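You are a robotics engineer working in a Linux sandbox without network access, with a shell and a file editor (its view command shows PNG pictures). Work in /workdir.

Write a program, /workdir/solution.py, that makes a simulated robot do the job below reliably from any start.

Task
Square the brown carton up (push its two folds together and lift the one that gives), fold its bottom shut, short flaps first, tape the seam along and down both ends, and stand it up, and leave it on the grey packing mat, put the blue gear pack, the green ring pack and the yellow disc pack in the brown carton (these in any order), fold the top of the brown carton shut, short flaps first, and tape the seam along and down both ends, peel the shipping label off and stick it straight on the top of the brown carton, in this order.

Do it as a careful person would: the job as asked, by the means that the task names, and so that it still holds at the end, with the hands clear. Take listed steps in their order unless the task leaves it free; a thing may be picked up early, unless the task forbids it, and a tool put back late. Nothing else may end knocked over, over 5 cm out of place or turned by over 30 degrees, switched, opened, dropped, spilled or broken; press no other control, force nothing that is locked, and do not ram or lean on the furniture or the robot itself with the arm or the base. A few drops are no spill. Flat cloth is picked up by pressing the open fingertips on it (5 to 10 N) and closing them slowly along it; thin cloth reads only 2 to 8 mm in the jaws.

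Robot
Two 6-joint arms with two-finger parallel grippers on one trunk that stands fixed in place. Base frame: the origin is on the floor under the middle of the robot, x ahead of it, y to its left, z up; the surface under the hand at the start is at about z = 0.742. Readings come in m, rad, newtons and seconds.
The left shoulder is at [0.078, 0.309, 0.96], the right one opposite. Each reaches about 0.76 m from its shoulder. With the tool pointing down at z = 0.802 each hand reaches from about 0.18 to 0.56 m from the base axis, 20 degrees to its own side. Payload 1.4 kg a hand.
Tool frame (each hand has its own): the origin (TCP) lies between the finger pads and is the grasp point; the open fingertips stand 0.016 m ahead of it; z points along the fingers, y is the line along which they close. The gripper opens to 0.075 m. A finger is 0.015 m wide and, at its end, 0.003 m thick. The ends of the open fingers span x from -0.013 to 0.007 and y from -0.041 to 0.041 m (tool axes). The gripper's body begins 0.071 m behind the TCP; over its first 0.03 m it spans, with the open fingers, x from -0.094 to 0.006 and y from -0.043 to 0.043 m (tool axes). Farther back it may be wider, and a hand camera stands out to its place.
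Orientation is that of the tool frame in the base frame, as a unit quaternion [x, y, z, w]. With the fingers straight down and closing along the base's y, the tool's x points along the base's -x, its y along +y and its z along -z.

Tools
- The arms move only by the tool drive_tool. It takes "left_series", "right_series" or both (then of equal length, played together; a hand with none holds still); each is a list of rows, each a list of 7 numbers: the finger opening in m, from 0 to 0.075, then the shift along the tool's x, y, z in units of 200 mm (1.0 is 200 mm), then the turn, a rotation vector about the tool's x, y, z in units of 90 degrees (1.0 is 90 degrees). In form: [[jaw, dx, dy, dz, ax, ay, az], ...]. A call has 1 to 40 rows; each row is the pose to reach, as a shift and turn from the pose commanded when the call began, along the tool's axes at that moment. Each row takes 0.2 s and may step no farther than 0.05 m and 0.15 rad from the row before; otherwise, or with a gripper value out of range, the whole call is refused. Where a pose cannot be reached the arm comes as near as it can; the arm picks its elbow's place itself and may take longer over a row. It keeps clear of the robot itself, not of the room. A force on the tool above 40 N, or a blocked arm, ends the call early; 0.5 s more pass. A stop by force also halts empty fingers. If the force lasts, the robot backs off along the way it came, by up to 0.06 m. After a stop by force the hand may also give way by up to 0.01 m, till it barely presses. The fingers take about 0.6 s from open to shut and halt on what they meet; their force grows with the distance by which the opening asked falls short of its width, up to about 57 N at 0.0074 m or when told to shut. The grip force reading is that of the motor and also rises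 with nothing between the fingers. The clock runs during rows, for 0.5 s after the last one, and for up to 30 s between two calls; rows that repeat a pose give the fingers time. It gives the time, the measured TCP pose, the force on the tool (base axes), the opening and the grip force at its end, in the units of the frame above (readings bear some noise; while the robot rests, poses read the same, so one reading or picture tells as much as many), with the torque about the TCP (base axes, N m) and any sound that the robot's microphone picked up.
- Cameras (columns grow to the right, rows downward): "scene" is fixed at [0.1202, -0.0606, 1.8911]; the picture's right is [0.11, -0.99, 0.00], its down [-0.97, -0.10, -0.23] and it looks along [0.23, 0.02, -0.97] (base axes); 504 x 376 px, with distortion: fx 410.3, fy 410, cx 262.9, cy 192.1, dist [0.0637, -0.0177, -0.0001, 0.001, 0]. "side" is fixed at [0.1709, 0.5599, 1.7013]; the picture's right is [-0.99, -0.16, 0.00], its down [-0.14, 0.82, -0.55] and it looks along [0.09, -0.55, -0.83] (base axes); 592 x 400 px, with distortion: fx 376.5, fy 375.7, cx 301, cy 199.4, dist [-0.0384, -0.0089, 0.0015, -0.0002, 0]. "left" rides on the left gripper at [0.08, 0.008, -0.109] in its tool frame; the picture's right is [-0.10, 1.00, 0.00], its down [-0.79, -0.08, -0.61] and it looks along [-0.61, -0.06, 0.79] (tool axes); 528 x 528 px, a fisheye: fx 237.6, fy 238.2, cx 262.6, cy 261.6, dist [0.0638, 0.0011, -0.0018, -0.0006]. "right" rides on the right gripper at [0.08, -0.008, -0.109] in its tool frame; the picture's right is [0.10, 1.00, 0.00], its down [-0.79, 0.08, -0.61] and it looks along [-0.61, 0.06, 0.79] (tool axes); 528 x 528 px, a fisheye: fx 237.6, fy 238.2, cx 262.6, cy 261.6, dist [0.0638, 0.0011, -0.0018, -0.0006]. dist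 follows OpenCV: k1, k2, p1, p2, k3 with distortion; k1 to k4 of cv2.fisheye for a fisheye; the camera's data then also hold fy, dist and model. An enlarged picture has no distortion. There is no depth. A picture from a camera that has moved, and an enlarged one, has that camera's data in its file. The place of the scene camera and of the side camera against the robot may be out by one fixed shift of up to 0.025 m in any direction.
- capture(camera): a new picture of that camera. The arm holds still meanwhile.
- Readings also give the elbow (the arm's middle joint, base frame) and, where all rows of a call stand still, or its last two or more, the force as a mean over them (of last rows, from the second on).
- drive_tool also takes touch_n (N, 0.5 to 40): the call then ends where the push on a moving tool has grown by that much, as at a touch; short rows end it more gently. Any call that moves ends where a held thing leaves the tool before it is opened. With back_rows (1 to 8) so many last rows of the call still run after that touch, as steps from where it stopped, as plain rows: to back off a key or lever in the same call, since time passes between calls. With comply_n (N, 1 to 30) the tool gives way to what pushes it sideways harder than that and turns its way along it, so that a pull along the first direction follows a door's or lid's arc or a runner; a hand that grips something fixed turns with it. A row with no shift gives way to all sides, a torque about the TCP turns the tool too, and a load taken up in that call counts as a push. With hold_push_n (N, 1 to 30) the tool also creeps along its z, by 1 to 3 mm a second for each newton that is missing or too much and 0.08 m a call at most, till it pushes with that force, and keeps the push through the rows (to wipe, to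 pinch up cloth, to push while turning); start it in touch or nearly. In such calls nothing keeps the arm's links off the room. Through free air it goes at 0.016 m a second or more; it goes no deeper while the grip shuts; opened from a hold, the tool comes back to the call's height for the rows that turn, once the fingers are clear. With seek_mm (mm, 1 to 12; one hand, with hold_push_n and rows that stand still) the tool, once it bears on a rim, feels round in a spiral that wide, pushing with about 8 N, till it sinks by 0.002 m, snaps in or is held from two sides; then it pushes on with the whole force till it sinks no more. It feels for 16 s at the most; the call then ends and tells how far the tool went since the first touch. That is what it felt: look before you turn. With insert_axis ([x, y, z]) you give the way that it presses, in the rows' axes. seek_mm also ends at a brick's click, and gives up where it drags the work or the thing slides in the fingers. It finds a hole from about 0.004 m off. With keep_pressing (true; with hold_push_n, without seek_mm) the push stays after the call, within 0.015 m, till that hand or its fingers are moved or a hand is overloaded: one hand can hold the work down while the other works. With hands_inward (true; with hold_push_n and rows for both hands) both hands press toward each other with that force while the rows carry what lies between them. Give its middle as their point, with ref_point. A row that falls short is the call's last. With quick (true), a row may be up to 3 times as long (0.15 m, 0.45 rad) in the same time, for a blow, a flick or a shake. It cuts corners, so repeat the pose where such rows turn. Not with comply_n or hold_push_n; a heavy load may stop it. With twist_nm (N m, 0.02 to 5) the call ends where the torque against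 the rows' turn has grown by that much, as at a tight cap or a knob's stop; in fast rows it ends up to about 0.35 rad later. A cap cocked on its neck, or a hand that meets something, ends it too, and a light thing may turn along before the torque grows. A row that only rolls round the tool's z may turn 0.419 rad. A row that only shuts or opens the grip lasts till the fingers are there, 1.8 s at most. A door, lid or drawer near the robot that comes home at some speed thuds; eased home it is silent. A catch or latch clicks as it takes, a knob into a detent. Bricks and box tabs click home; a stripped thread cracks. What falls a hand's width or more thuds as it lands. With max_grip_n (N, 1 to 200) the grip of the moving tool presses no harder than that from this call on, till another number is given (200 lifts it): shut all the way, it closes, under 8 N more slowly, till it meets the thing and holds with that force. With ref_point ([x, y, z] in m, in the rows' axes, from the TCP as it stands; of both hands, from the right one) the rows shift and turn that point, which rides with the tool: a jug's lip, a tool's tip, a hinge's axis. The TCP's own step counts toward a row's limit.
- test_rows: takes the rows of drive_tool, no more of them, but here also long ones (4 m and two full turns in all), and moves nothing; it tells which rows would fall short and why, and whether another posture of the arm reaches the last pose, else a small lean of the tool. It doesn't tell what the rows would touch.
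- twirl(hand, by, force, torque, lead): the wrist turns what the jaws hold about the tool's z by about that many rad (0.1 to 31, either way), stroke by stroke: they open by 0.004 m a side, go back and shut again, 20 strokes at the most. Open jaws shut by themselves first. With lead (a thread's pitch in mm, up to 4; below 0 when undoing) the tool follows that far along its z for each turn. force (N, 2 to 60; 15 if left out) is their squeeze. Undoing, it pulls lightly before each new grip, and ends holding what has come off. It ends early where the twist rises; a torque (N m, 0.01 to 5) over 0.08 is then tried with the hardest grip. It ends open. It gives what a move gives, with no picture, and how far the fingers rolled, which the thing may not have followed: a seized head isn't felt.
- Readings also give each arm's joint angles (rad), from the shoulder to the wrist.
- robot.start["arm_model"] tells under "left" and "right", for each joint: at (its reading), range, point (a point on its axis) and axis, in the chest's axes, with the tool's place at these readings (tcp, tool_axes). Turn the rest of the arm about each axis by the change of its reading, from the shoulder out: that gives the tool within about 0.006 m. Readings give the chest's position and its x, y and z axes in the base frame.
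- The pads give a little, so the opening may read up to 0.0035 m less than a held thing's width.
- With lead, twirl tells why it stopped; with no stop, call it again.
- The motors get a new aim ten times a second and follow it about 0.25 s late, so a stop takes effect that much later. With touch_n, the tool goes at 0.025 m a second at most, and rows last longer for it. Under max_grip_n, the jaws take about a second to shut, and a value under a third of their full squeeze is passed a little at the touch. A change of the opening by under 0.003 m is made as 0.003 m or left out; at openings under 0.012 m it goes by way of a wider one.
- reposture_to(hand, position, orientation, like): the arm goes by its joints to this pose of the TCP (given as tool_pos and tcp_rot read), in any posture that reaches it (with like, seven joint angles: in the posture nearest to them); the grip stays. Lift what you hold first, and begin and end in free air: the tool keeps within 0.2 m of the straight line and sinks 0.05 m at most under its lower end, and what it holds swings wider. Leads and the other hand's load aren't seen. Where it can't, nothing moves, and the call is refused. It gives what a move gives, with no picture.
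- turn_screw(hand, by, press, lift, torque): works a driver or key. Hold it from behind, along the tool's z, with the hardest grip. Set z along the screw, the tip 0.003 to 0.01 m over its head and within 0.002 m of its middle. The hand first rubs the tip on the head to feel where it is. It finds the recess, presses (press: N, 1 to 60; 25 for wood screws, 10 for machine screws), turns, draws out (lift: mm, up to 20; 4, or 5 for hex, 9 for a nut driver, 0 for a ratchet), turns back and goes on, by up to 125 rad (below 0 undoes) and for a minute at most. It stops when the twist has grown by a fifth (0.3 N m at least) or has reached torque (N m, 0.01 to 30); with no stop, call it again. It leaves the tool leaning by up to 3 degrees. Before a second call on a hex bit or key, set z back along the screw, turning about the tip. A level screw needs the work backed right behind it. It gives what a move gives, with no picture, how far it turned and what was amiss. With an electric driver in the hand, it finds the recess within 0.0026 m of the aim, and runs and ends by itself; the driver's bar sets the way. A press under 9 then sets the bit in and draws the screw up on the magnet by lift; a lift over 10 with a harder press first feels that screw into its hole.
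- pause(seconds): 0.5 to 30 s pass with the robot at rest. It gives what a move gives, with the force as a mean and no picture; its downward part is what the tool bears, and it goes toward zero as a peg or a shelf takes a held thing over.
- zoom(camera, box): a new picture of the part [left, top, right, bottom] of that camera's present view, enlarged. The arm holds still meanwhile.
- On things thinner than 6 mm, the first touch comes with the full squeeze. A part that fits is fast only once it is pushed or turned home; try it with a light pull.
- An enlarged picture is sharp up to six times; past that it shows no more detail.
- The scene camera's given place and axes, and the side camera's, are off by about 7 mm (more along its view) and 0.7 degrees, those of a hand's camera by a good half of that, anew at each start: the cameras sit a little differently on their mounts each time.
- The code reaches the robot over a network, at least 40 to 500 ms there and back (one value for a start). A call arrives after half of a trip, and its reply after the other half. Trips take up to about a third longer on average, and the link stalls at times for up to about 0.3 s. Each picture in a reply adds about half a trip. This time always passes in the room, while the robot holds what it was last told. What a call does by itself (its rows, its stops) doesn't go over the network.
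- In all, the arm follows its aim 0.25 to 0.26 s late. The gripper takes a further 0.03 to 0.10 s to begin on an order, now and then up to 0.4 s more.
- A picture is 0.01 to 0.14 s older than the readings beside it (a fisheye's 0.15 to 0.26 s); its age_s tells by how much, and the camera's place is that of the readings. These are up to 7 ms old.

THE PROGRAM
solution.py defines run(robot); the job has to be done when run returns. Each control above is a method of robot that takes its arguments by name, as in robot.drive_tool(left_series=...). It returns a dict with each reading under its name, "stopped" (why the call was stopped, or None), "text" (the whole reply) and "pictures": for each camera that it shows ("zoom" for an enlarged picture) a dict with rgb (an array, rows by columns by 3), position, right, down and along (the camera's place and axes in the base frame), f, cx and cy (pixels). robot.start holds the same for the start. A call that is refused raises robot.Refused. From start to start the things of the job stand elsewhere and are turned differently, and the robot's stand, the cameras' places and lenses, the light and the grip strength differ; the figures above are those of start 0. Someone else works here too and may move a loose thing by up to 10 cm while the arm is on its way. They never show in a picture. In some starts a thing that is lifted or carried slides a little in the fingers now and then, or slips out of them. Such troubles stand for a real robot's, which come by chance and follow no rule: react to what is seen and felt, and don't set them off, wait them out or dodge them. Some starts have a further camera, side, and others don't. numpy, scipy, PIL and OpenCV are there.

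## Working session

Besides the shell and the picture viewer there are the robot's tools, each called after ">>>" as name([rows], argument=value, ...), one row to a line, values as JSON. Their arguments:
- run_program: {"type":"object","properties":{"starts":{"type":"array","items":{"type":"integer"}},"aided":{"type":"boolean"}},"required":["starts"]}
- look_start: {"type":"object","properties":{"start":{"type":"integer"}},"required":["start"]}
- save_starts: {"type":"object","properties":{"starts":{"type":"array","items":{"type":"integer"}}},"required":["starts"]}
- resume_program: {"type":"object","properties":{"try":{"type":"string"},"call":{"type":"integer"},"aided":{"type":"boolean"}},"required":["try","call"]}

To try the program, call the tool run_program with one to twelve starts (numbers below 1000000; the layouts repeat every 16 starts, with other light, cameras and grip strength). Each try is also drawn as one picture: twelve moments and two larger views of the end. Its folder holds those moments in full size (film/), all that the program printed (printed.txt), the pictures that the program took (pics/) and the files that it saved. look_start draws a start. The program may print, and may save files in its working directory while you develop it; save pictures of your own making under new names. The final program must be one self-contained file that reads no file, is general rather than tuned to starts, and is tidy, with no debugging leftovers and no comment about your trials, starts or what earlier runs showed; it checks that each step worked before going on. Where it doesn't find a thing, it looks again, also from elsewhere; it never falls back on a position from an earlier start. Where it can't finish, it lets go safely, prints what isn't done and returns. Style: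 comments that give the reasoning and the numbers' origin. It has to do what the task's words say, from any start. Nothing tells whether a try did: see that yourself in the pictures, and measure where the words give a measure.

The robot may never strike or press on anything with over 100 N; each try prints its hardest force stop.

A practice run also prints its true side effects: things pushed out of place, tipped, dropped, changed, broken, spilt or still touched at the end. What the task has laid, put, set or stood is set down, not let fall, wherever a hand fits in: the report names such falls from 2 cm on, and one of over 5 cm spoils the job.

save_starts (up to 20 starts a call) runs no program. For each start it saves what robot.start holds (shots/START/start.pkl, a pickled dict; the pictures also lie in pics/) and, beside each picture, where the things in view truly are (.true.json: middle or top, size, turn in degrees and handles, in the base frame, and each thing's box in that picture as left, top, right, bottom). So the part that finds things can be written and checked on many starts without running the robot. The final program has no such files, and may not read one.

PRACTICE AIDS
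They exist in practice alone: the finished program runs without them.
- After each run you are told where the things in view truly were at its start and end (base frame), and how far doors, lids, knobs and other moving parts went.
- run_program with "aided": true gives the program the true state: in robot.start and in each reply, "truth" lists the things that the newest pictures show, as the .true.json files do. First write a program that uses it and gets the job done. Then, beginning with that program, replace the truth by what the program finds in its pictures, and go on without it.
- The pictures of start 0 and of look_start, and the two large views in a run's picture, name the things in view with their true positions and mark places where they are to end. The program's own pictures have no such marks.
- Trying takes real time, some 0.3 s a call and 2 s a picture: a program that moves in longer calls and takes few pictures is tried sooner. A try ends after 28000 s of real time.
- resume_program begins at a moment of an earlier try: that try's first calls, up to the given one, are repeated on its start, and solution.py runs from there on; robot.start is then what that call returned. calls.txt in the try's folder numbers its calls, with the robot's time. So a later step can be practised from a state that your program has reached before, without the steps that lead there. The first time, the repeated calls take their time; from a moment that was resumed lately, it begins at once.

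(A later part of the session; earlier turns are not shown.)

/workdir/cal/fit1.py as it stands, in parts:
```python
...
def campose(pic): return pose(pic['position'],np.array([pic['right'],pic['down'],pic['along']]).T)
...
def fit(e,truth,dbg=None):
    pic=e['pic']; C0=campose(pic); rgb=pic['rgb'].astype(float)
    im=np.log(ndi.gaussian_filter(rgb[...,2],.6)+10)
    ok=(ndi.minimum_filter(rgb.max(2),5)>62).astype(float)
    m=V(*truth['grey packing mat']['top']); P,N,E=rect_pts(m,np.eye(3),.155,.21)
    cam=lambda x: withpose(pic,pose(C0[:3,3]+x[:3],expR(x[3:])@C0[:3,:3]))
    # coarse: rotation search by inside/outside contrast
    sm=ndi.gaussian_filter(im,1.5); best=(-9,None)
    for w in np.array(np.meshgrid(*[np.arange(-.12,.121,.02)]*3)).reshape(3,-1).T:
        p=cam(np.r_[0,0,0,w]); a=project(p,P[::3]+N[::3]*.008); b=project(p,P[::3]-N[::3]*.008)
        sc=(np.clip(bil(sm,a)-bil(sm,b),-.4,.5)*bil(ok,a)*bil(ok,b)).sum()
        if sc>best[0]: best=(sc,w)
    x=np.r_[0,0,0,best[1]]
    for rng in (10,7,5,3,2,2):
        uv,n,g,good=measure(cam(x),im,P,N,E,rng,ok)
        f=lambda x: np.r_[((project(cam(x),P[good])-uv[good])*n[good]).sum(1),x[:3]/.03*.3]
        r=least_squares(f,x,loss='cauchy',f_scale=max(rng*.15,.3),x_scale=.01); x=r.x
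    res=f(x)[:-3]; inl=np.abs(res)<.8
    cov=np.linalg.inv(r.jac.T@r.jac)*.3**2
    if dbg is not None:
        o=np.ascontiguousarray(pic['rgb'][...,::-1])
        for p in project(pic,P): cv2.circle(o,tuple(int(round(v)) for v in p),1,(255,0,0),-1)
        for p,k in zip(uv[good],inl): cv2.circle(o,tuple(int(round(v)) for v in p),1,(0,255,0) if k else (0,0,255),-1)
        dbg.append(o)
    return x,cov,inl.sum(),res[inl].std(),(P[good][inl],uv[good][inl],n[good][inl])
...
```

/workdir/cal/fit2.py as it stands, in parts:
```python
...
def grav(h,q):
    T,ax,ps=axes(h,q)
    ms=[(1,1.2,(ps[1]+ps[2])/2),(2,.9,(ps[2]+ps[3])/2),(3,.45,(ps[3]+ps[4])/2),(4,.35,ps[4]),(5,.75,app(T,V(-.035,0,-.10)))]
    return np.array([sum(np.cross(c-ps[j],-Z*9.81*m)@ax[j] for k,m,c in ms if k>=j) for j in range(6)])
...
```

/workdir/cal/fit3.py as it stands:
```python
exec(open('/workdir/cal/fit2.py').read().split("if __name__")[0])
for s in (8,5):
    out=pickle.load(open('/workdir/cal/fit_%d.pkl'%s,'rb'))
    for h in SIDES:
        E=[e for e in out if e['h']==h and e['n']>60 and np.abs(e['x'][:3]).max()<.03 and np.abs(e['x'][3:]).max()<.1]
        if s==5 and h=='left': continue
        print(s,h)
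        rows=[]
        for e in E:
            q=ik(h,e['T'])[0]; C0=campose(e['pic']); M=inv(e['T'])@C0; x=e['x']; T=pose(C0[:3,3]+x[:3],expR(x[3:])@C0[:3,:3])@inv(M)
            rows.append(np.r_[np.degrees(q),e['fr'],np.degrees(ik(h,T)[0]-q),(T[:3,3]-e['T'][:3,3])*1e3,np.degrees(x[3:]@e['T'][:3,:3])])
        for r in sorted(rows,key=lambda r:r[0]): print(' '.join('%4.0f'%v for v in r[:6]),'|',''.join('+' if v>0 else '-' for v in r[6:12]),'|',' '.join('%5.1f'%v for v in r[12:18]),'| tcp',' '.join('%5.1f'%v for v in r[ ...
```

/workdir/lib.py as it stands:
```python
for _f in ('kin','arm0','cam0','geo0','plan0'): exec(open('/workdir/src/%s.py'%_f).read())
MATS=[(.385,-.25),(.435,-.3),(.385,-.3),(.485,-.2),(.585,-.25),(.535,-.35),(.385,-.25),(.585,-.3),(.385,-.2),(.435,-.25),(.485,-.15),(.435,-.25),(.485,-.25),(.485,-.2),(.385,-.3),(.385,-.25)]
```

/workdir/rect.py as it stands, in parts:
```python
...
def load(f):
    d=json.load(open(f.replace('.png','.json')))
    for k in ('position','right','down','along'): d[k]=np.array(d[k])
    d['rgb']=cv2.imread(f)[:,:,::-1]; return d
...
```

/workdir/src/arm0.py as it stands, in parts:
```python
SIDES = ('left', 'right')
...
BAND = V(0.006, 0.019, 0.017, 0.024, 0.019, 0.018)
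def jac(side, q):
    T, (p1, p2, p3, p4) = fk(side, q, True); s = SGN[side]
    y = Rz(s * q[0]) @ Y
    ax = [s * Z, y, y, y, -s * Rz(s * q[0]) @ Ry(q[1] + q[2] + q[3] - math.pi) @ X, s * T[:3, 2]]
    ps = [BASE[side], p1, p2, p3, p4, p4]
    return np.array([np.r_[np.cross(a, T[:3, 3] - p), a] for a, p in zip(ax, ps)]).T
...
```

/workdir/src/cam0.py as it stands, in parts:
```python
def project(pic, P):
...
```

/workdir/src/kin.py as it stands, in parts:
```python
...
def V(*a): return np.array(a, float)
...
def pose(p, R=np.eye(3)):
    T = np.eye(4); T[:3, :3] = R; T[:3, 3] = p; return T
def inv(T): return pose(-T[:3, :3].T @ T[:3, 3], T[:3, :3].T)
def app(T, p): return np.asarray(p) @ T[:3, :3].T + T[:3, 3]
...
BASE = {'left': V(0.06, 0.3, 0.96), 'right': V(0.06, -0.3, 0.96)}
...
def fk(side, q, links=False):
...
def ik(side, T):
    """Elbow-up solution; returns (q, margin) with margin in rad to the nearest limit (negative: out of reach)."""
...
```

```bash
cd /workdir && export OMP_NUM_THREADS=1 && python3 - <<'EOF'
a=open('cal/fit1.py').read().split("if __name__")[0]
b=open('cal/fit2.py').read().split('\n',1)[1].split("if __name__")[0]
open('cal/base.py','w').write(a+b)
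t=open('cal/fit3.py').read().split('\n',1)[1]
open('cal/fit3.py','w').write("exec(open('/workdir/cal/base.py').read())\n"+t)
EOF
python3 cal/fit3.py
```

```text
8 left
  23   23   87   59   59  -68 | -+-+-- |   1.2   1.5  -0.3  -0.5   1.4   0.3 | tcp  -0.6  -5.0  -9.4 | rt   0.7   1.5   0.4
  23    1  123   45   54   38 | -+-+-+ |   1.1   2.6  -1.4  -0.4   1.3  -0.4 | tcp   4.2  -4.4  -7.9 | rt  -1.6   0.3   0.9
  35  -10  147  -11   67  -84 | --+--- |   0.6   3.8  -1.1  -1.0   1.3  -0.9 | tcp   5.1  -3.9 -13.4 | rt   1.7   1.0   0.5
  36   39   76   55   64  -82 | --+--- |   0.6   1.9  -1.4   1.1   1.5  -0.5 | tcp  -0.4  -0.1  -9.7 | rt   1.5   1.6   0.4
  38   20   77   71   74  -75 | ++-+++ |   0.1   1.4   0.4  -0.8   1.0  -0.9 | tcp   4.0  -0.3 -11.1 | rt   0.8   1.2   0.8
  40   11   96   55   88  -95 | ---+-- |   0.4   2.1  -0.2  -0.3   1.2  -0.8 | tcp   3.0  -1.6 -11.3 | rt   1.6   0.9   1.1
  41   19  104   51   88    2 | --++-- |   0.4   2.6  -2.0   0.8   1.4  -0.7 | tcp   4.6  -1.2  -6.3 | rt  -1.4   1.4   1.1
  42   18  106   43   95  -20 | +++-++ |   0.1   2.3  -1.6   0.8   1.0  -1.0 | tcp   4.1   0.0  -5.6 | rt  -0.4   1.7   1.3
  42   38   80   43  100  -50 | -+-+++ |   0.7   1.5  -0.9   0.8   1.3  -0.8 | tcp  -1.1  -1.1  -6.4 | rt   0.3   1.6   1.7
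  45    2  114   33   75  -34 | +-+--- |  -0.1   2.4  -0.3  -0.4   1.4  -1.2 | tcp   6.0   1.9 -12.8 | rt  -0.2   2.2   0.6
  47   33   89   51   94  -44 | --+-+- |   0.4   2.3  -1.8   1.3   1.2  -0.6 | tcp   1.8  -0.3  -6.5 | rt   0.3   2.0   1.2
  52   46   58   45   81  104 | ----++ |   0.2   4.2  -5.7   4.5   1.2  -1.7 | tcp   2.0  -1.1 -15.6 | rt  -2.6  -1.8   1.5
  52   34   84    8   91 -103 | -+---- |   0.3   0.7   1.3  -0.2   1.5  -1.6 | tcp  -2.2   3.2 -14.5 | rt   2.0   0.7   1.9
  53   47   59   65   79  -95 | ++-++- |  -0.2   0.9   0.2   0.3   1.5  -1.2 | tcp   3.5   5.6  -8.5 | rt   1.5   1.4   0.8
  54    4  131    3  112  -86 | +-+-+- |  -0.9   3.0  -1.1  -0.3   0.0  -1.9 | tcp   7.7   0.1 -10.8 | rt   1.6   0.7   1.8
  55   11  130   -6  129  -70 | +++-+- |  -0.3   2.7  -1.0  -0.7   0.8  -1.7 | tcp   5.1  -1.1  -8.0 | rt   0.5   1.2   2.2
  56   19  100   29   80   89 | +-+-++ |  -1.0   2.3  -1.6   1.7   0.4  -2.3 | tcp   7.8   4.8 -13.2 | rt  -2.3  -0.8   1.1
  58   18   92   65   99   43 | +-+++- |  -0.8   2.1  -0.9   0.0   1.0  -1.7 | tcp   8.5   2.9  -8.3 | rt  -1.8   0.3   1.1
  59   51   50   66   80   84 | ++-+++ |  -0.8   2.8  -3.4   2.7   0.9  -2.2 | tcp   8.1   6.3 -10.8 | rt  -2.1  -0.9   1.1
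  59   -1  116   50  110  -31 | +--++- |  -0.5   2.7  -0.4  -0.9   1.1  -1.5 | tcp   7.7  -0.2  -8.4 | rt  -0.3   1.9   1.5
  62   60   50   32  110  -94 | ++---- |  -0.9  -0.6   3.1  -1.2   0.2  -2.0 | tcp   5.5  11.2  -9.9 | rt   1.5   0.6   1.8
  62   23  101   19  100   62 | ++-+-+ |  -0.9   1.8  -0.9   0.8   0.8  -2.3 | tcp   9.0   6.6 -12.2 | rt  -2.3  -0.2   1.9
  65   48   52   57   89   59 | ++-+-+ |  -0.9   1.7  -1.1   1.4   1.2  -2.2 | tcp  10.0   8.4 -12.4 | rt  -2.5  -0.2   1.4
  73   -9  126   23  132  -24 | +-+-++ |  -1.6   2.1   1.1  -2.9  -0.2  -3.5 | tcp  10.2   1.6 -11.0 | rt  -0.3   1.3   2.8
8 right
 -25   28  115   59   30   -6 | -++--+ |   0.5   3.9  -4.4   2.9  -3.2   2.0 | tcp  15.7   0.8   5.6 | rt  -3.1   1.3   3.8
  -3   14   87   72   82  -77 | -+-++- |  -0.2   5.0  -4.4   4.1  -3.0   1.0 | tcp   2.0   7.6 -10.8 | rt  -5.1  -1.8   2.0
  -2   -7  134   48   64   31 | --+--- |  -1.1   5.7  -3.4   2.2  -2.4  -0.1 | tcp   7.1   1.5  -1.1 | rt  -0.2   4.2   3.0
  -1   15   82   80   89 -107 | -+-++- |  -0.7   2.3  -1.1   2.3  -3.3   0.6 | tcp  -4.8   5.1 -11.5 | rt  -2.4  -4.1   1.5
  -1  -32  129   72   86 -105 | +-+++- |  -0.7   4.7  -0.6  -0.0  -3.0   0.8 | tcp   2.8   6.3 -12.4 | rt  -3.1  -3.8   1.9
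   0    3  110   58  100  -66 | -+-+-- |  -0.3   2.8  -1.0   1.5  -3.0   0.9 | tcp  -2.7   6.6 -13.0 | rt  -4.2  -1.3   0.7
   1    6  117   46   84  -41 | -++--+ |  -0.9   4.0  -3.3   3.2  -2.8   0.2 | tcp   0.4   3.5  -6.5 | rt  -4.5   1.0   1.7
   3  -22  132   58  105  -13 | +-+-++ |  -1.2   5.4  -2.0   0.5  -3.0   0.2 | tcp   4.4   4.9  -9.5 | rt  -3.6   3.4   0.4
   3   -4  125   55   70   50 | -+-+-+ |  -0.8   4.7  -3.1   2.3  -1.9   0.1 | tcp   6.0   1.7  -1.8 | rt   1.4   3.5   2.3
   4    7  124   45   87  -69 | --++-- |  -0.7   4.8  -4.3   3.5  -2.5   0.6 | tcp   2.4   4.2  -6.5 | rt  -4.6  -0.8   1.5
   8  -21  140   45  101   12 | -++--+ |  -1.8   5.5  -2.2   0.4  -2.9  -0.8 | tcp   3.9   1.8  -8.1 | rt  -1.6   4.3   0.4
   8  -15  143   36   83   35 | --+-+- |  -2.2   5.9  -3.1   1.5  -2.9  -1.0 | tcp   4.3   0.0  -5.0 | rt   0.3   4.6   1.8
  10  -26  150   30   69   85 | +-+--+ |  -3.2   6.6  -1.6  -0.1  -3.2  -1.9 | tcp   5.5  -4.8 -11.4 | rt   3.3   2.3   2.7
  12  -27  141   38  114  -69 | --+++- |  -1.0   5.8  -1.4  -0.4  -3.1   0.1 | tcp   6.0   4.6 -18.6 | rt  -4.7  -1.0  -0.5
  16   15  116   36   88   90 | ++---+ |  -2.3   4.0  -4.0   4.7  -2.4  -1.1 | tcp   1.2  -7.6  -7.5 | rt   4.6   2.0   1.4
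  17   27   87   60   84 -106 | ++-+-- |  -1.7   1.9  -1.7   3.5  -2.5  -0.2 | tcp  -6.5  -7.1  -7.5 | rt  -2.6  -3.3   1.9
  17  -12  133   46   82   74 | ++-++- |  -3.2   4.9  -2.5   2.2  -2.7  -1.7 | tcp   4.6  -5.7  -5.7 | rt   3.2   3.2   2.1
  20   -4  134   37   77   50 | +-+--+ |  -2.5   4.9  -3.2   2.9  -1.9  -1.3 | tcp   4.4  -5.4  -5.3 | rt   2.0   3.6   2.2
  24  -15  111   67  100  -27 | --+-+- |  -3.0   4.0  -1.3   1.3  -3.5  -1.7 | tcp   2.8  -2.5 -11.4 | rt  -4.5   2.5   0.6
  24   -2  143   -4   67   72 | +++--- |  -3.5   4.6  -3.0   3.8  -3.5  -2.0 | tcp   6.8 -11.4 -13.1 | rt   3.2   2.4   2.7
  29   -2  103   79   90   75 | ++-+-+ |  -3.6   3.9  -2.3   2.4  -1.8  -2.3 | tcp   7.3  -8.5  -4.3 | rt   3.3   3.0   1.4
  40  -27  135   56  118  -66 | +-+-+- |  -5.5   4.2  -0.8  -0.9  -4.3  -4.3 | tcp   7.3  -7.3 -14.9 | rt  -5.3  -0.9  -0.5
  49   21  119   37  134  -24 | +++-++ |  -3.9   2.5  -2.0   1.2  -2.8  -3.8 | tcp   9.7 -13.8  -9.7 | rt  -4.1   2.3  -2.0
  50    1  119   50   98   44 | +--+++ |  -4.8   3.0  -1.5   2.4  -2.7  -3.5 | tcp   8.0 -15.7  -6.6 | rt   1.4   4.7   0.7
5 right
 -26   19  106   46   64   42 | --+--- |   0.9   0.3  -1.0   1.1   0.4  -3.1 | tcp  -0.4   2.9   0.5 | rt   0.7   0.4  -3.7
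 -24   12   93   64   85 -110 | --+--- |   1.0   2.2  -3.5   2.3   0.6  -2.9 | tcp   9.8   2.0   3.4 | rt  -1.2   0.0  -3.8
 -21   21   96   56   71   58 | -+-+-+ |   0.8   0.4  -1.0   0.8   0.3  -3.4 | tcp  -0.5   3.4   0.6 | rt   0.5   0.1  -4.1
 -19    2  125   30   91  -97 | --+-+- |   1.4   0.7  -2.7   3.2   0.7  -2.6 | tcp   7.1   4.9   7.5 | rt  -1.1   0.0  -3.9
 -19   29   69   76   77  -81 | --++-- |   0.4   1.1  -1.3   0.6   0.3  -3.5 | tcp   5.5  -0.3  -1.5 | rt  -0.4   0.4  -3.8
 -19   16  113   36   84   40 | --+-+- |   1.2  -0.0  -0.5   0.8   0.4  -2.7 | tcp  -0.7   5.4   1.3 | rt   0.3   0.3  -3.9
 -18   46   59   64   84  -43 | -++--- |   0.4  -0.3   0.6   0.0   0.2  -3.3 | tcp   0.0   1.1   0.1 | rt  -0.1   0.3  -3.7
 -16   -0  131   21   73   93 | +-+-++ |   0.5   0.3  -0.7   0.7   0.2  -3.4 | tcp  -0.9   2.7  -0.6 | rt   0.4  -0.0  -3.8
 -15   16  104   28  108  -81 | --+-+- |   0.9   0.1   0.3   0.4   0.3  -2.8 | tcp   2.3   6.0  -1.3 | rt  -0.4  -0.2  -3.8
 -12   11  109   45   83   78 | ++-++- |   0.7   0.4  -1.0   0.7   0.3  -3.0 | tcp  -0.1   2.9   1.0 | rt   0.2  -0.1  -3.6
 -11   17  112   38   78   54 | --+--- |   0.8   0.3  -0.8   0.8   0.5  -3.2 | tcp  -1.0   2.4   0.4 | rt   0.5  -0.0  -3.9
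  -8   21   75   68   98  -32 | --+++- |   0.7   0.7  -0.6   0.5   0.2  -3.1 | tcp   2.5   1.9  -0.9 | rt  -0.3   0.4  -3.8
  -6   39   78   49   89   91 | -+-+-- |   0.8  -0.9   1.3  -0.6   0.6  -3.2 | tcp  -5.2   5.3   0.4 | rt  -0.2  -0.4  -4.0
  -2   11  129   -4   69   76 | +++--+ |  -0.2  -0.3  -0.1   1.0   0.3  -4.2 | tcp  -3.2  -2.8  -1.9 | rt   0.5  -0.3  -3.9
  -1    7  109   42  113  -83 | -++-+- |   0.6  -0.5   1.4  -1.2   0.1  -3.4 | tcp   1.5   3.0  -2.0 | rt   0.5  -0.1  -3.7
   5   45   56   74   95   21 | -+-++- |   0.6   0.2  -0.4   0.4   0.4  -3.3 | tcp  -1.6   1.3   0.4 | rt   0.4   0.1  -3.9
   5   21   88   57   87   34 | ++--++ |   0.4   0.0   0.1   0.1   0.6  -3.5 | tcp  -2.1  -1.8  -1.3 | rt   0.6  -0.1  -3.9
  11   13  106   52   97   44 | --++-+ |   0.7   0.6  -0.7   0.2   0.7  -3.5 | tcp   0.2   0.1  -0.5 | rt   0.5  -0.4  -4.2
  14   40   56   53   79  103 | ++-+-+ |  -0.0  -2.7   5.1  -2.6   0.8  -4.5 | tcp  -9.6  -4.0  -4.4 | rt  -0.4  -0.7  -4.5
  14   17  105   37   79   47 | ++-++- |  -0.3   0.1  -0.2   0.4   0.5  -3.9 | tcp  -0.4  -5.8  -1.1 | rt   0.5  -0.3  -3.6
  15   41   86   42  133  -35 | +++-++ |   0.2   0.3  -0.6   1.0   0.2  -3.4 | tcp   1.1  -0.3   2.6 | rt  -0.1   0.4  -4.0
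  25   17  108   50  132  -10 | ++-+++ |   0.2   0.8  -0.7   0.4   0.4  -3.3 | tcp   2.8  -0.3   1.3 | rt   0.4   0.3  -3.8
  25   27   92   19  120  105 | ++---+ |  -0.0  -1.0   2.4  -1.3   0.4  -4.3 | tcp  -7.4  -4.0  -6.7 | rt   0.0  -0.4  -4.3
  28   23   88   62  106   98 | ++-+++ |  -0.3   0.2   0.1  -0.3   0.3  -4.2 | tcp  -0.6  -3.6  -1.9 | rt   0.0  -0.3  -3.9
```

```bash
cd /workdir && export OMP_NUM_THREADS=1 && cat > cal/fit4.py <<'EOF'
exec(open('/workdir/cal/base.py').read())
def skew(v): return np.array([[0,-v[2],v[1]],[v[2],0,-v[0]],[-v[1],v[0],0]])
def feats(e):
    h=e['h']; q=ik(h,e['T'])[0]; T=e['T']; R=T[:3,:3]; J=jac(h,q); g=grav(h,q); C=campose(e['pic']); O=np.zeros((3,3)); I=np.eye(3)
    sh=lambda p: np.block([[I,-skew(C[:3,3]-p)],[O,I]])
    S=sh(T[:3,3]); Jc=S@J; Jr=S@np.vstack([O@J[:3],J[3:]]); Jp=S@np.vstack([J[:3],O@J[:3]])
    Rc=C[:3,:3]; p=T[:3,3]-V(.4,BASE[h][1]*.5,.9)
    F={'dq':(Jc,.04),'cam':(np.block([[Rc*.003,O],[O,Rc*.005]]),1),'b':(Jc*e['fr'],.005),'g':(Jc*g,.01),'l':(Jc*(q-V(0,.5,1.5,1.2,1.57,0)),.02),
       'Bt':(np.vstack([I,O]),.02),'Br':(sh(BASE[h])@np.vstack([O,I]),.02),'Wr':(S@np.vstack([O,I]),.05),'Tr':(S@np.vstack([O,R]),.05),'Tt':(np.vstack([R,O]),.02),
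       'dqr':(Jr,.04),'s1':(np.hstack([Jc*np.sin(q),Jc*np.cos(q)]),.01),'s2':(np.hstack([Jc*np.sin(2*q),Jc*np.cos(2*q)]),.01),'s4':(np.hstack([Jc*np.sin(4*q),Jc*np.cos(4*q)]),.01),
       'Pp':(np.vstack([np.kron(p,I),np.zeros((3,9))]),.03),'Pr':(S@np.vstack([np.zeros((3,9)),np.kron(p,I)]),.1),'gs':(Jc*np.tanh(g/.05),.005),'gr':(Jr*g,.01),'br':(Jr*e['fr'],.005),'jaw':(np.eye(6)*(e['gap']/.075),.003)}
    return F
sets=[]
for s in (8,5,3):
    out=pickle.load(open('/workdir/cal/fit_%d.pkl'%s,'rb'))
    for h in SIDES:
        E=[e for e in out if e['h']==h and e['n']>60 and np.abs(e['x'][:3]).max()<.03 and np.abs(e['x'][3:]).max()<.1]
        for e in E: e['Fe']=feats(e); e['L']=np.linalg.cholesky(np.linalg.inv(e['cov']+np.diag([3e-4]*3+[5e-4]*3)**2)).T
        sets.append((s,h,E))
def solve(E,keys):
    A=np.vstack([e['L']@np.hstack([e['Fe'][k][0]*e['Fe'][k][1] for k in keys]) for e in E]); y=np.concatenate([e['L']@e['x'] for e in E]); w=np.ones(len(y))
    for _ in range(8):
        H=A.T@(A*w[:,None])+np.eye(A.shape[1]); x=np.linalg.solve(H,A.T@(w*y)); r=y-A@x; w=1/(1+(r/2)**2)
    ev=(4*np.log1p((r/2)**2)).sum()+x@x+np.linalg.slogdet(H)[1]
    o={};i=0
    for k in keys: n=E[0]['Fe'][k][0].shape[1]; o[k]=x[i:i+n]*E[0]['Fe'][k][1]; i+=n
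    return ev,np.median(abs(r)),o,r
if __name__=='__main__':
  keys=['dq','cam']
  for it in range(6):
    sc={k:[solve(E,keys+[k])[:2] for s,h,E in sets] for k in sets[0][2][0]['Fe'] if k not in keys}
    o=sorted(sc,key=lambda k:sum(v[0] for v in sc[k])); print([(k,round(sum(v[0] for v in sc[k]))) for k in o[:6]],[round(v[1],2) for v in sc[o[0]]]); keys.append(o[0])
    if it in (2,):
      for s,h,E in sets:
        r=solve(E,keys)[2]; print(s,h,*[k+str((v*(1e3 if k in('Bt','Tt') else 1 if k=='cam' else 57.3)).round(2)) for k,v in r.items()])
EOF
python3 cal/fit4.py
```

```text
[('Pp', 4411), ('Bt', 4502), ('b', 4653), ('s1', 4760), ('l', 4800), ('s2', 4861)] [np.float64(2.43), np.float64(2.42), np.float64(2.19), np.float64(1.69), np.float64(2.09), np.float64(1.62)]
[('b', 3744), ('Bt', 3834), ('br', 4005), ('s1', 4043), ('Wr', 4079), ('dqr', 4122)] [np.float64(1.85), np.float64(1.71), np.float64(1.52), np.float64(1.22), np.float64(1.91), np.float64(1.21)]
[('Bt', 3027), ('Wr', 3229), ('dqr', 3395), ('Br', 3407), ('Pr', 3487), ('s1', 3522)] [np.float64(1.19), np.float64(1.23), np.float64(1.21), np.float64(0.86), np.float64(1.21), np.float64(0.8)]
8 left dq[ 0.25  0.13  0.38  1.32  0.96 -1.07] cam[-0.39 -0.71  0.17 -0.35  0.42  0.47] Pp[-1.68 -0.47 -0.14  0.14 -2.02  0.41 -0.57  0.11 -1.22] b[-0.16 -0.09 -0.12 -0.18 -0.18 -0.23] Bt[  7.94 -10.2   -2.62]
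8 right dq[-0.95 -0.28  0.1   4.43 -2.72  0.42] cam[ 0.14  0.49 -0.08 -0.86 -0.33 -0.32] Pp[-1.72 -0.18 -0.63 -0.27 -1.3  -0.14 -0.2   0.49 -0.94] b[-0.16 -0.1  -0.07 -0.1  -0.1  -0.13] Bt[17.79 -3.76 -9.31]
5 left dq[-0.22  0.78  0.72  1.52 -0.77 -1.17] cam[-0.09 -0.08  4.26  1.81  0.26  0.31] Pp[-1.7  -0.15  0.35  0.18 -1.85  0.75 -1.15  0.51 -0.94] b[-0.15 -0.17 -0.13 -0.14 -0.13 -0.13] Bt[ 13.28 -11.51   2.1 ]
5 right dq[ 0.04  0.17  0.42 -0.19  0.14 -3.78] cam[ 0.19  0.51 -2.03  0.03 -0.07 -0.27] Pp[-1.64 -0.06 -0.76 -0.07 -1.37  0.13 -0.2   0.01 -1.27] b[-0.18 -0.08 -0.03 -0.04 -0.12 -0.16] Bt[ 6.33 -3.11  0.  ]
3 left dq[-0.12  0.7  -0.38 -0.09  0.18 -0.91] cam[1.94 0.34 3.17 0.5  1.63 0.85] Pp[-1.92 -0.11 -0.01  0.13 -2.42  0.67 -0.86  0.58 -1.21] b[-0.14 -0.11 -0.02 -0.05 -0.18 -0.16] Bt[  0.66 -10.66   0.01]
3 right dq[-0.06 -0.01 -0.2  -1.3  -0.36  1.34] cam[ 1.15 -0.41 -1.09 -0.1   0.72  0.36] Pp[-1.89 -0.03 -0.67 -0.15 -1.28 -0.04  0.24  0.04 -1.43] b[-0.17 -0.07  0.   -0.08 -0.16 -0.17] Bt[-3.22 -2.28 -4.5 ]
[('Br', 2770), ('Wr', 2804), ('Pr', 2886), ('s1', 2908), ('l', 2927), ('gs', 2933)] [np.float64(0.95), np.float64(1.12), np.float64(0.86), np.float64(0.9), np.float64(0.85), np.float64(0.9)]
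[('gs', 2680), ('s1', 2683), ('g', 2693), ('gr', 2701), ('l', 2703), ('Pr', 2779)] [np.float64(0.87), np.float64(0.94), np.float64(0.92), np.float64(0.76), np.float64(0.81), np.float64(0.84)]
[('g', 2683), ('gr', 2683), ('s1', 2704), ('Tt', 2709), ('l', 2714), ('Wr', 2722)] [np.float64(0.75), np.float64(0.81), np.float64(0.91), np.float64(0.68), np.float64(0.65), np.float64(0.85)]
```

```bash
cd /workdir && export OMP_NUM_THREADS=1 && sed -i 's/np.eye(3),.155,.21)/np.eye(3),.16,.215)/' cal/fit1.py cal/base.py && python3 cal/fit1.py 3 5 8 > cal/out.txt; sed -i 's/if it in (2,)/if it in (1,)/' cal/fit4.py; python3 cal/fit4.py
```

```text
[('b', 3870), ('Bt', 4085), ('br', 4191), ('s1', 4403), ('Pp', 4420), ('Br', 4477)] [np.float64(1.75), np.float64(2.52), np.float64(2.08), np.float64(1.23), np.float64(1.52), np.float64(1.46)]
[('Bt', 3128), ('Wr', 3306), ('Br', 3326), ('Pr', 3526), ('Pp', 3574), ('dqr', 3642)] [np.float64(1.65), np.float64(1.26), np.float64(1.47), np.float64(1.19), np.float64(1.55), np.float64(0.93)]
8 left dq[ 0.2   0.76 -0.19  1.45  1.2  -1.24] cam[ 0.11 -0.69 -1.63 -0.84  0.4   0.34] b[-0.2  -0.06 -0.13 -0.21 -0.16 -0.26] Bt[ 5.36 -0.38  1.35]
8 right dq[-0.86 -0.75  0.2   4.39 -2.57  0.5 ] cam[-0.07  0.89 -1.42 -0.61 -0.11 -0.09] b[-0.18 -0.05 -0.08 -0.12 -0.1  -0.13] Bt[17.24 -2.04 -6.08]
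5 left dq[-0.11  0.28  0.81  1.99 -0.51 -1.22] cam[0.03 0.05 2.62 1.75 0.19 0.22] b[-0.14 -0.19 -0.17 -0.09 -0.14 -0.11] Bt[9.28 1.14 0.55]
5 right dq[ 0.05 -0.39  0.27  0.08  0.1  -3.75] cam[ 0.1   0.53 -2.94  0.12 -0.11 -0.35] b[-0.19 -0.08 -0.05 -0.07 -0.1  -0.19] Bt[ 0.25  1.58 -0.53]
3 left dq[-0.18  0.26  0.01  0.16  0.44 -1.08] cam[ 2.25  0.72  1.54 -0.03  1.4   0.63] b[-0.14 -0.04 -0.06 -0.1  -0.19 -0.16] Bt[-1.54 -2.76  1.59]
3 right dq[-0.06 -0.1  -0.36 -1.31 -0.34  1.32] cam[ 0.93 -0.5  -2.08 -0.13  0.95  0.59] b[-0.19 -0.01  0.04 -0.06 -0.17 -0.19] Bt[-7.79 -1.44 -1.01]
[('Br', 2341), ('Wr', 2594), ('Pr', 2786), ('g', 2918), ('s1', 2952), ('l', 2995)] [np.float64(0.72), np.float64(1.1), np.float64(1.18), np.float64(0.75), np.float64(0.91), np.float64(0.91)]
[('g', 2106), ('gr', 2201), ('s1', 2205), ('l', 2207), ('gs', 2271), ('s2', 2335)] [np.float64(0.64), np.float64(0.82), np.float64(0.73), np.float64(0.54), np.float64(0.72), np.float64(0.64)]
[('gs', 2121), ('Tt', 2145), ('Tr', 2159), ('gr', 2185), ('l', 2205), ('s1', 2209)] [np.float64(0.58), np.float64(0.8), np.float64(0.78), np.float64(0.49), np.float64(0.65), np.float64(0.66)]
[('Tt', 2160), ('Tr', 2174), ('gr', 2204), ('l', 2228), ('br', 2229), ('Wr', 2229)] [np.float64(0.58), np.float64(0.82), np.float64(0.78), np.float64(0.45), np.float64(0.66), np.float64(0.65)]
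```

```bash
cd /workdir && export OMP_NUM_THREADS=1 && cat > cal/fit5.py <<'EOF'
exec(open('/workdir/cal/fit4.py').read().split("if __name__")[0])
for keys in (['dq','cam','b','Bt','Br','g'],):
  for s,h,E in sets:
    ev,m,r,res=solve(E,keys); print(s,h,round(ev),round(m,2),*[k+str((v*(1e3 if k in('Bt','Tt') else 1 if k=='cam' else 57.3)).round(2)) for k,v in r.items()])
    # net rigid offset at the workspace middle
    P=np.mean([e['T'][:3,3] for e in E],0); d=np.mean([(jac(h,ik(h,e['T'])[0])@r['dq'])[:3] for e in E],0)
    print('      dq at tcp',(d*1e3).round(1),'base at tcp',((r['Bt']+np.cross(r['Br'],P-BASE[h]))*1e3).round(1))
EOF
python3 cal/fit5.py; python3 - <<'EOF'
import pickle,numpy as np
for s in (0,3,5,8):
    d=pickle.load(open('/workdir/shots/%d/start.pkl'%s,'rb'))
    for h in ('left','right'):
        m=d['arm_model'][h]
        print(s,h,{k:(v if k!='joints' else [j['point'] for j in v][:2]) for k,v in m.items()} if isinstance(m,dict) else m)
    break
EOF
```

```text
8 left 335 0.64 dq[ 0.23  0.21  0.57  1.37  0.65 -0.78] cam[-0.07 -0.62 -1.13  0.08  0.01  0.08] b[-0.17 -0.11 -0.05 -0.1  -0.2  -0.18] Bt[ 6.96 -0.08 -0.38] Br[-0.05 -1.15 -0.06] g[ 0.    0.06 -0.05  0.38  0.67  1.03]
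      dq at tcp [-4.8  5.8 -6.2] base at tcp [ 7.3 -0.4  5.6]
8 right 378 0.82 dq[-0.64 -0.28  0.48  4.34 -2.68  0.57] cam[-0.12  0.45 -0.8  -0.13  0.04  0.05] b[-0.17 -0.09 -0.05 -0.09 -0.14 -0.13] Bt[16.62 -2.42 -4.73] Br[-0.05 -0.76 -0.16] g[ 0.    0.05 -0.09  0.64  0.75  0.69]
      dq at tcp [-18.6   0.   -2.7] base at tcp [17.2 -3.2 -1.4]
5 left 424 0.73 dq[-0.22 -0.01  0.62  2.38 -1.39 -0.5 ] cam[0.15 0.11 2.75 2.15 0.01 0.  ] b[-0.17 -0.12 -0.02 -0.06 -0.18 -0.13] Bt[ 7.9   1.99 -4.13] Br[ 0.3  -1.42  0.05] g[ 0.    0.08 -0.09  0.43  0.49  0.24]
      dq at tcp [-6.5  5.3 -9.3] base at tcp [8.9 2.5 4. ]
5 right 309 0.54 dq[ 0.09  0.09  0.24 -0.03  0.18 -3.71] cam[ 0.2   0.44 -2.63  0.52 -0.2  -0.34] b[-0.19 -0.08 -0.03 -0.05 -0.12 -0.16] Bt[-0.94  1.26 -0.73] Br[ 0.01 -0.8   0.02] g[ 0.    0.04 -0.02  0.35  0.67  0.83]
      dq at tcp [-1.6 -0.9 -2. ] base at tcp [-0.5  1.4  4.7]
3 left 331 0.72 dq[-0.08  0.75 -0.32  0.04 -0.12 -0.66] cam[2.12 0.65 1.63 0.55 1.2  0.42] b[-0.17 -0.07 -0.02 -0.05 -0.17 -0.15] Bt[-2.23 -0.78  0.03] Br[ 0.14 -1.07  0.02] g[0.   0.03 0.   0.32 0.56 0.32]
      dq at tcp [ 1.2 -0.2 -4.2] base at tcp [-1.6 -0.6  6.1]
3 right 329 0.64 dq[-0.05 -0.6   0.3  -1.39 -0.4   1.35] cam[ 0.96 -0.68 -1.72  0.13  0.99  0.63] b[-0.17 -0.04  0.01 -0.07 -0.15 -0.18] Bt[-7.02 -1.26 -0.67] Br[-0.03 -0.22 -0.01] g[ 0.    0.05 -0.08  0.49  0.64  0.85]
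      dq at tcp [3.9 1.9 3.3] base at tcp [-6.8 -1.4  0.6]
0 left {'at': [-0.49096, 0.12566, 0.0, 1.81602, 1.23168, 1.57708, -0.47647], 'range': [[-2.58309, 3.01942], [-1.53589, 2.05949], [0.0, 0.0], [0.03491, 3.05433], [-1.53589, 1.53589], [0.03491, 3.10669], [-2.05949, 2.05949]], 'point': [[0.06, 0.3, -0.0409], [0.0776, 0.3094, 0.0], [0.0776, 0.3094, 0.0], [0.1068, 0.325, 0.2619], [0.3274, 0.4429, 0.229], [0.3601, 0.4604, 0.1538], [0.3242, 0.4415, 0.1198]], 'axis': [[0.0, 0.0, -1.0], [-0.4714, 0.8819, 0.0], [0.0, 0.0, 0.0], [-0.4714, 0.8819, 0.0], [-0.4714, 0.8819, 0.0], [0.8815, 0.4712, -0.0318], [0.031, 0.0094, 0.9995]], 'slides': [False, False, False, False, False, False, False], 'tcp': [0.2762, 0.4396, -0.0098], 'tool_axes': [[-0.9994, -0.0142, 0.0311], [-0.0145, 0.9999, -0.009], [-0.031, -0.0094, -0.9995]]}
0 right {'at': [0.23457, 0.16965, 0.0, 1.74568, 1.21894, 1.55474, 0.2255], 'range': [[-2.58309, 3.01942], [-1.53589, 2.05949], [0.0, 0.0], [0.03491, 3.05433], [-1.53589, 1.53589], [0.03491, 3.10669], [-2.05949, 2.05949]], 'point': [[0.06, -0.3, -0.0409], [0.0794, -0.2953, 0.0], [0.0794, -0.2953, 0.0], [0.1228, -0.285, 0.2602], [0.3668, -0.2267, 0.2339], [0.4057, -0.2174, 0.1602], [0.3674, -0.226, 0.1246]], 'axis': [[0.0, 0.0, 1.0], [-0.2324, 0.9726, 0.0], [0.0, 0.0, 0.0], [-0.2324, 0.9726, 0.0], [-0.2324, 0.9726, 0.0], [-0.9726, -0.2324, -0.0072], [0.0033, 0.0172, -0.9998]], 'slides': [False, False, False, False, False, False, False], 'tcp': [0.3239, -0.2241, -0.0065], 'tool_axes': [[-1.0, -0.0091, -0.0034], [-0.0092, 0.9998, 0.0172], [0.0033, 0.0172, -0.9998]]}
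```

```bash
cd /workdir
python3 - <<'EOF'
exec(open('/workdir/lib.py').read())
import pickle
ims=[]
for s,h in ((0,'left'),(3,'left'),(5,'left'),(8,'right')):
    d=pickle.load(open('shots/%d/start.pkl'%s,'rb')); pic=d['pictures'][h]; T=pose(d[h+'_tool_pos'],Rot.from_quat(d[h+'_tcp_rot']).as_matrix())
    im=np.ascontiguousarray(pic['rgb'][190:380,130:400,::-1]); im=(255*(im/255.)**.6).astype(np.uint8); im=cv2.resize(im,None,fx=3.4,fy=3.4,interpolation=cv2.INTER_CUBIC)
    for sy in (1,-1):
        for p,c in (((.006,.0375,.016),(0,0,255)),((-.008,.0375,.016),(255,0,0)),((.006,.0405,.016),(0,255,0)),((.007,.0375,-.05),(0,0,255)),((.007,.0375+.034,-.05),(0,255,0)),((-.074,.0375,-.05),(255,0,0))):
            u=(project(pic,app(T,V(p[0],p[1]*sy,p[2])))-V(130,190)+.5)*3.4-.5; cv2.circle(im,(int(u[0]),int(u[1])),2,c,-1)
    ims.append(im)
cv2.imwrite('tmp/a.png',np.vstack([np.hstack(ims[:2]),np.hstack(ims[2:])]))
EOF
```

```text
(no output)
```

View /workdir/tmp/a.png

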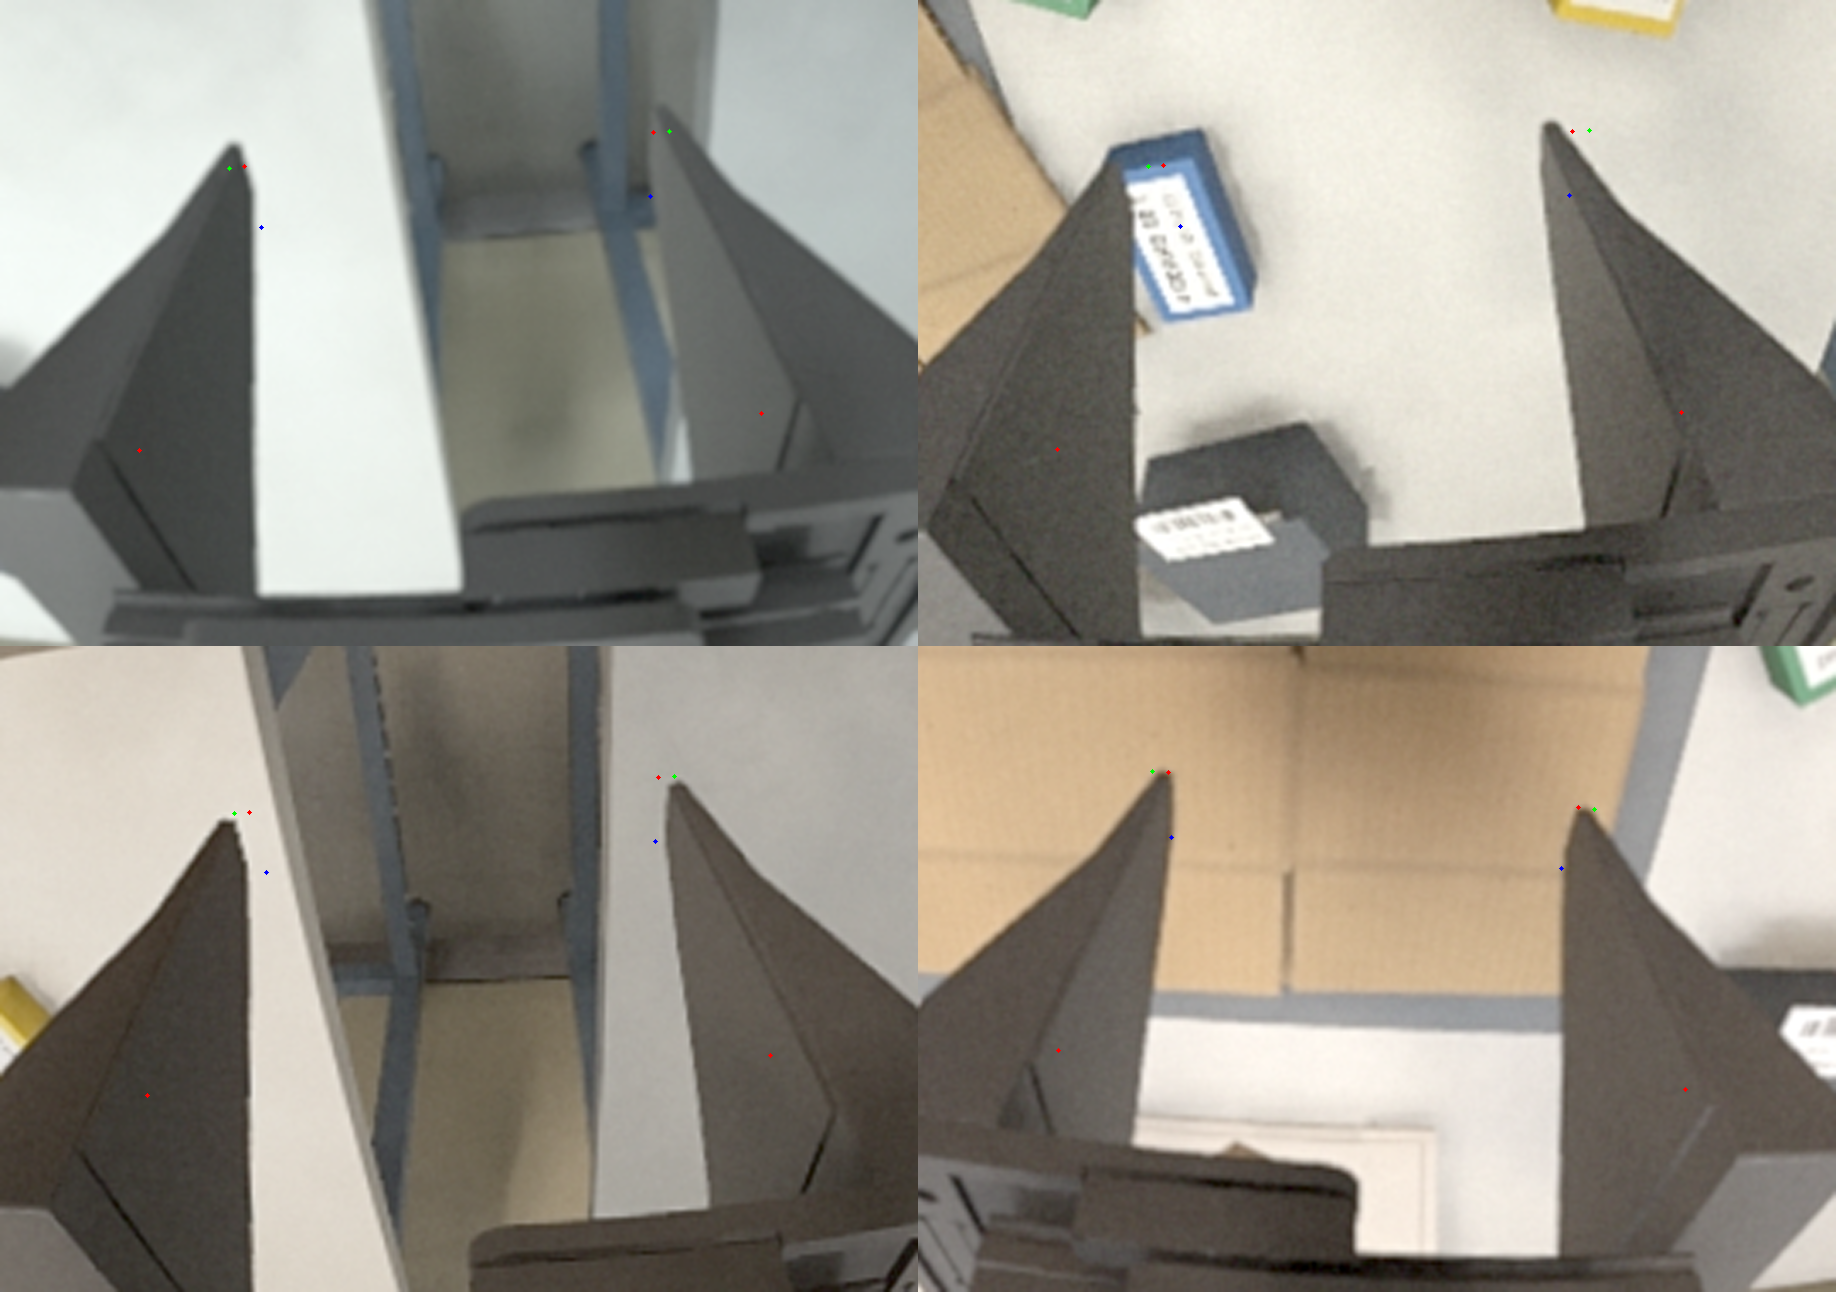

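```bash
cd /workdir && export OMP_NUM_THREADS=1 && cat > cal/lag.py <<'EOF'
exec(open('/workdir/cal/base.py').read())
for s in (3,5,8):
    log=pickle.load(open('runs/059_start%d/state.pkl'%s,'rb')); out=pickle.load(open('cal/fit_%d.pkl'%s,'rb'))
    for h in SIDES:
        E=[e for e in out if e['h']==h]; L=[];G=[];D=[];err=[]
        for e in E:
            q=ik(h,e['T'])[0]; qd=ik(h,e['des'])[0]; L.append(qd+BAND*e['fr']-q); G.append(grav(h,q)); D.append(e['fr']); err.append(e['T'][:3,3]-e['des'][:3,3])
        L,G,D=map(np.array,(L,G,D)); print(s,h,'tcp err rms',(np.std(err,0)*1e3).round(1),'mean',(np.mean(err,0)*1e3).round(1))
        for j in range(6):
            A=np.c_[D[:,j],D[:,j]*np.abs(G[:,j]),G[:,j]][:,:(1 if j in (0,5) else 3)]; w=np.ones(len(A))
            for _ in range(6): c=np.linalg.lstsq(A*w[:,None],L[:,j]*w,rcond=None)[0]; r=L[:,j]-A@c; w=1/np.sqrt(1+(r/.003)**2)
            print('   j%d'%(j+1),(c*1e3).round(1),'res %.1f med %.1f'%(r.std()*1e3,np.median(abs(r))*1e3),'tau %.1f..%.1f'%(G[:,j].min(),G[:,j].max()))
EOF
python3 cal/lag.py
```

```text
3 left tcp err rms [1.5 1.4 4. ] mean [-1.1  0.4 -2.1]
   j1 [7.3] res 2.6 med 1.2 tau 0.0..0.0
   j2 [ 8.8  2.2 -0.4] res 4.0 med 2.7 tau 5.1..12.4
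   j3 [-10.1   6.1  -1.1] res 6.7 med 3.3 tau 4.6..6.1
   j4 [18.1  5.   1.7] res 5.5 med 2.1 tau -0.0..1.2
   j5 [17.4 -1.6 -9.6] res 2.7 med 1.4 tau -0.3..0.2
   j6 [15.8] res 3.4 med 2.4 tau -0.0..0.1
3 right tcp err rms [0.8 0.8 1.5] mean [-1.  -0.  -0.5]
   j1 [6.8] res 2.3 med 1.7 tau 0.0..0.0
   j2 [ 6.7  2.2 -0.3] res 2.3 med 1.5 tau 3.4..11.5
   j3 [-1.9  4.  -0.7] res 3.6 med 1.9 tau 4.1..5.5
   j4 [20.7  8.  -4.1] res 3.0 med 2.1 tau -0.2..0.9
   j5 [18.5  8.9  7.3] res 2.1 med 1.4 tau -0.4..0.4
   j6 [16.9] res 3.3 med 1.8 tau -0.1..0.0
5 left tcp err rms [1.  1.  7.4] mean [-0.7  0.5 -2.8]
   j1 [6.4] res 1.5 med 1.0 tau 0.0..0.0
   j2 [ 1.4  3.  -0.6] res 4.1 med 1.6 tau 8.9..13.3
   j3 [-12.9   6.3  -0.7] res 6.6 med 3.3 tau 5.0..6.1
   j4 [13.4  3.3 -2.6] res 6.9 med 3.0 tau 0.4..1.2
   j5 [ 19.1  -1.1 -11.6] res 2.5 med 2.0 tau -0.4..0.4
   j6 [16.6] res 3.4 med 2.6 tau -0.1..0.1
5 right tcp err rms [1.3 1.2 2.1] mean [-0.5 -0.5 -0.7]
   j1 [8.] res 2.3 med 1.7 tau 0.0..0.0
   j2 [15.9  1.3 -0.5] res 2.6 med 1.5 tau 5.1..10.8
   j3 [-8.2  5.5 -0.2] res 3.9 med 2.7 tau 4.7..5.7
   j4 [20.4  3.  -3.2] res 3.7 med 2.6 tau 0.1..1.0
   j5 [13.5 18.4  9.8] res 2.1 med 1.5 tau -0.4..0.2
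   j6 [13.3] res 2.1 med 1.1 tau -0.0..0.0
8 left tcp err rms [1.  1.  3.7] mean [-0.7  1.1 -1.5]
   j1 [6.] res 2.6 med 1.3 tau 0.0..0.0
   j2 [ 7.5  2.6 -0.3] res 3.3 med 2.2 tau 3.9..12.6
   j3 [14.4  1.  -1. ] res 5.4 med 3.3 tau 4.8..6.0
   j4 [19.9  7.   2.7] res 4.5 med 3.5 tau 0.1..1.2
   j5 [19.6 -5.3 -2.4] res 2.0 med 1.3 tau -0.3..0.3
   j6 [15.7] res 2.7 med 1.8 tau -0.0..0.1
8 right tcp err rms [1.5 1.  1.5] mean [-1.  -0.4 -0.7]
   j1 [6.6] res 2.4 med 1.4 tau 0.0..0.0
   j2 [10.1  1.7 -0.1] res 2.9 med 2.1 tau 1.0..8.6
   j3 [-15.7   7.5  -1. ] res 4.2 med 2.5 tau 3.4..5.5
   j4 [20.4 -0.6 -4.8] res 4.2 med 2.0 tau -0.5..0.9
   j5 [16.8 -0.7 -7. ] res 2.1 med 1.2 tau -0.4..0.4
   j6 [11.] res 3.4 med 2.6 tau -0.1..0.0
```

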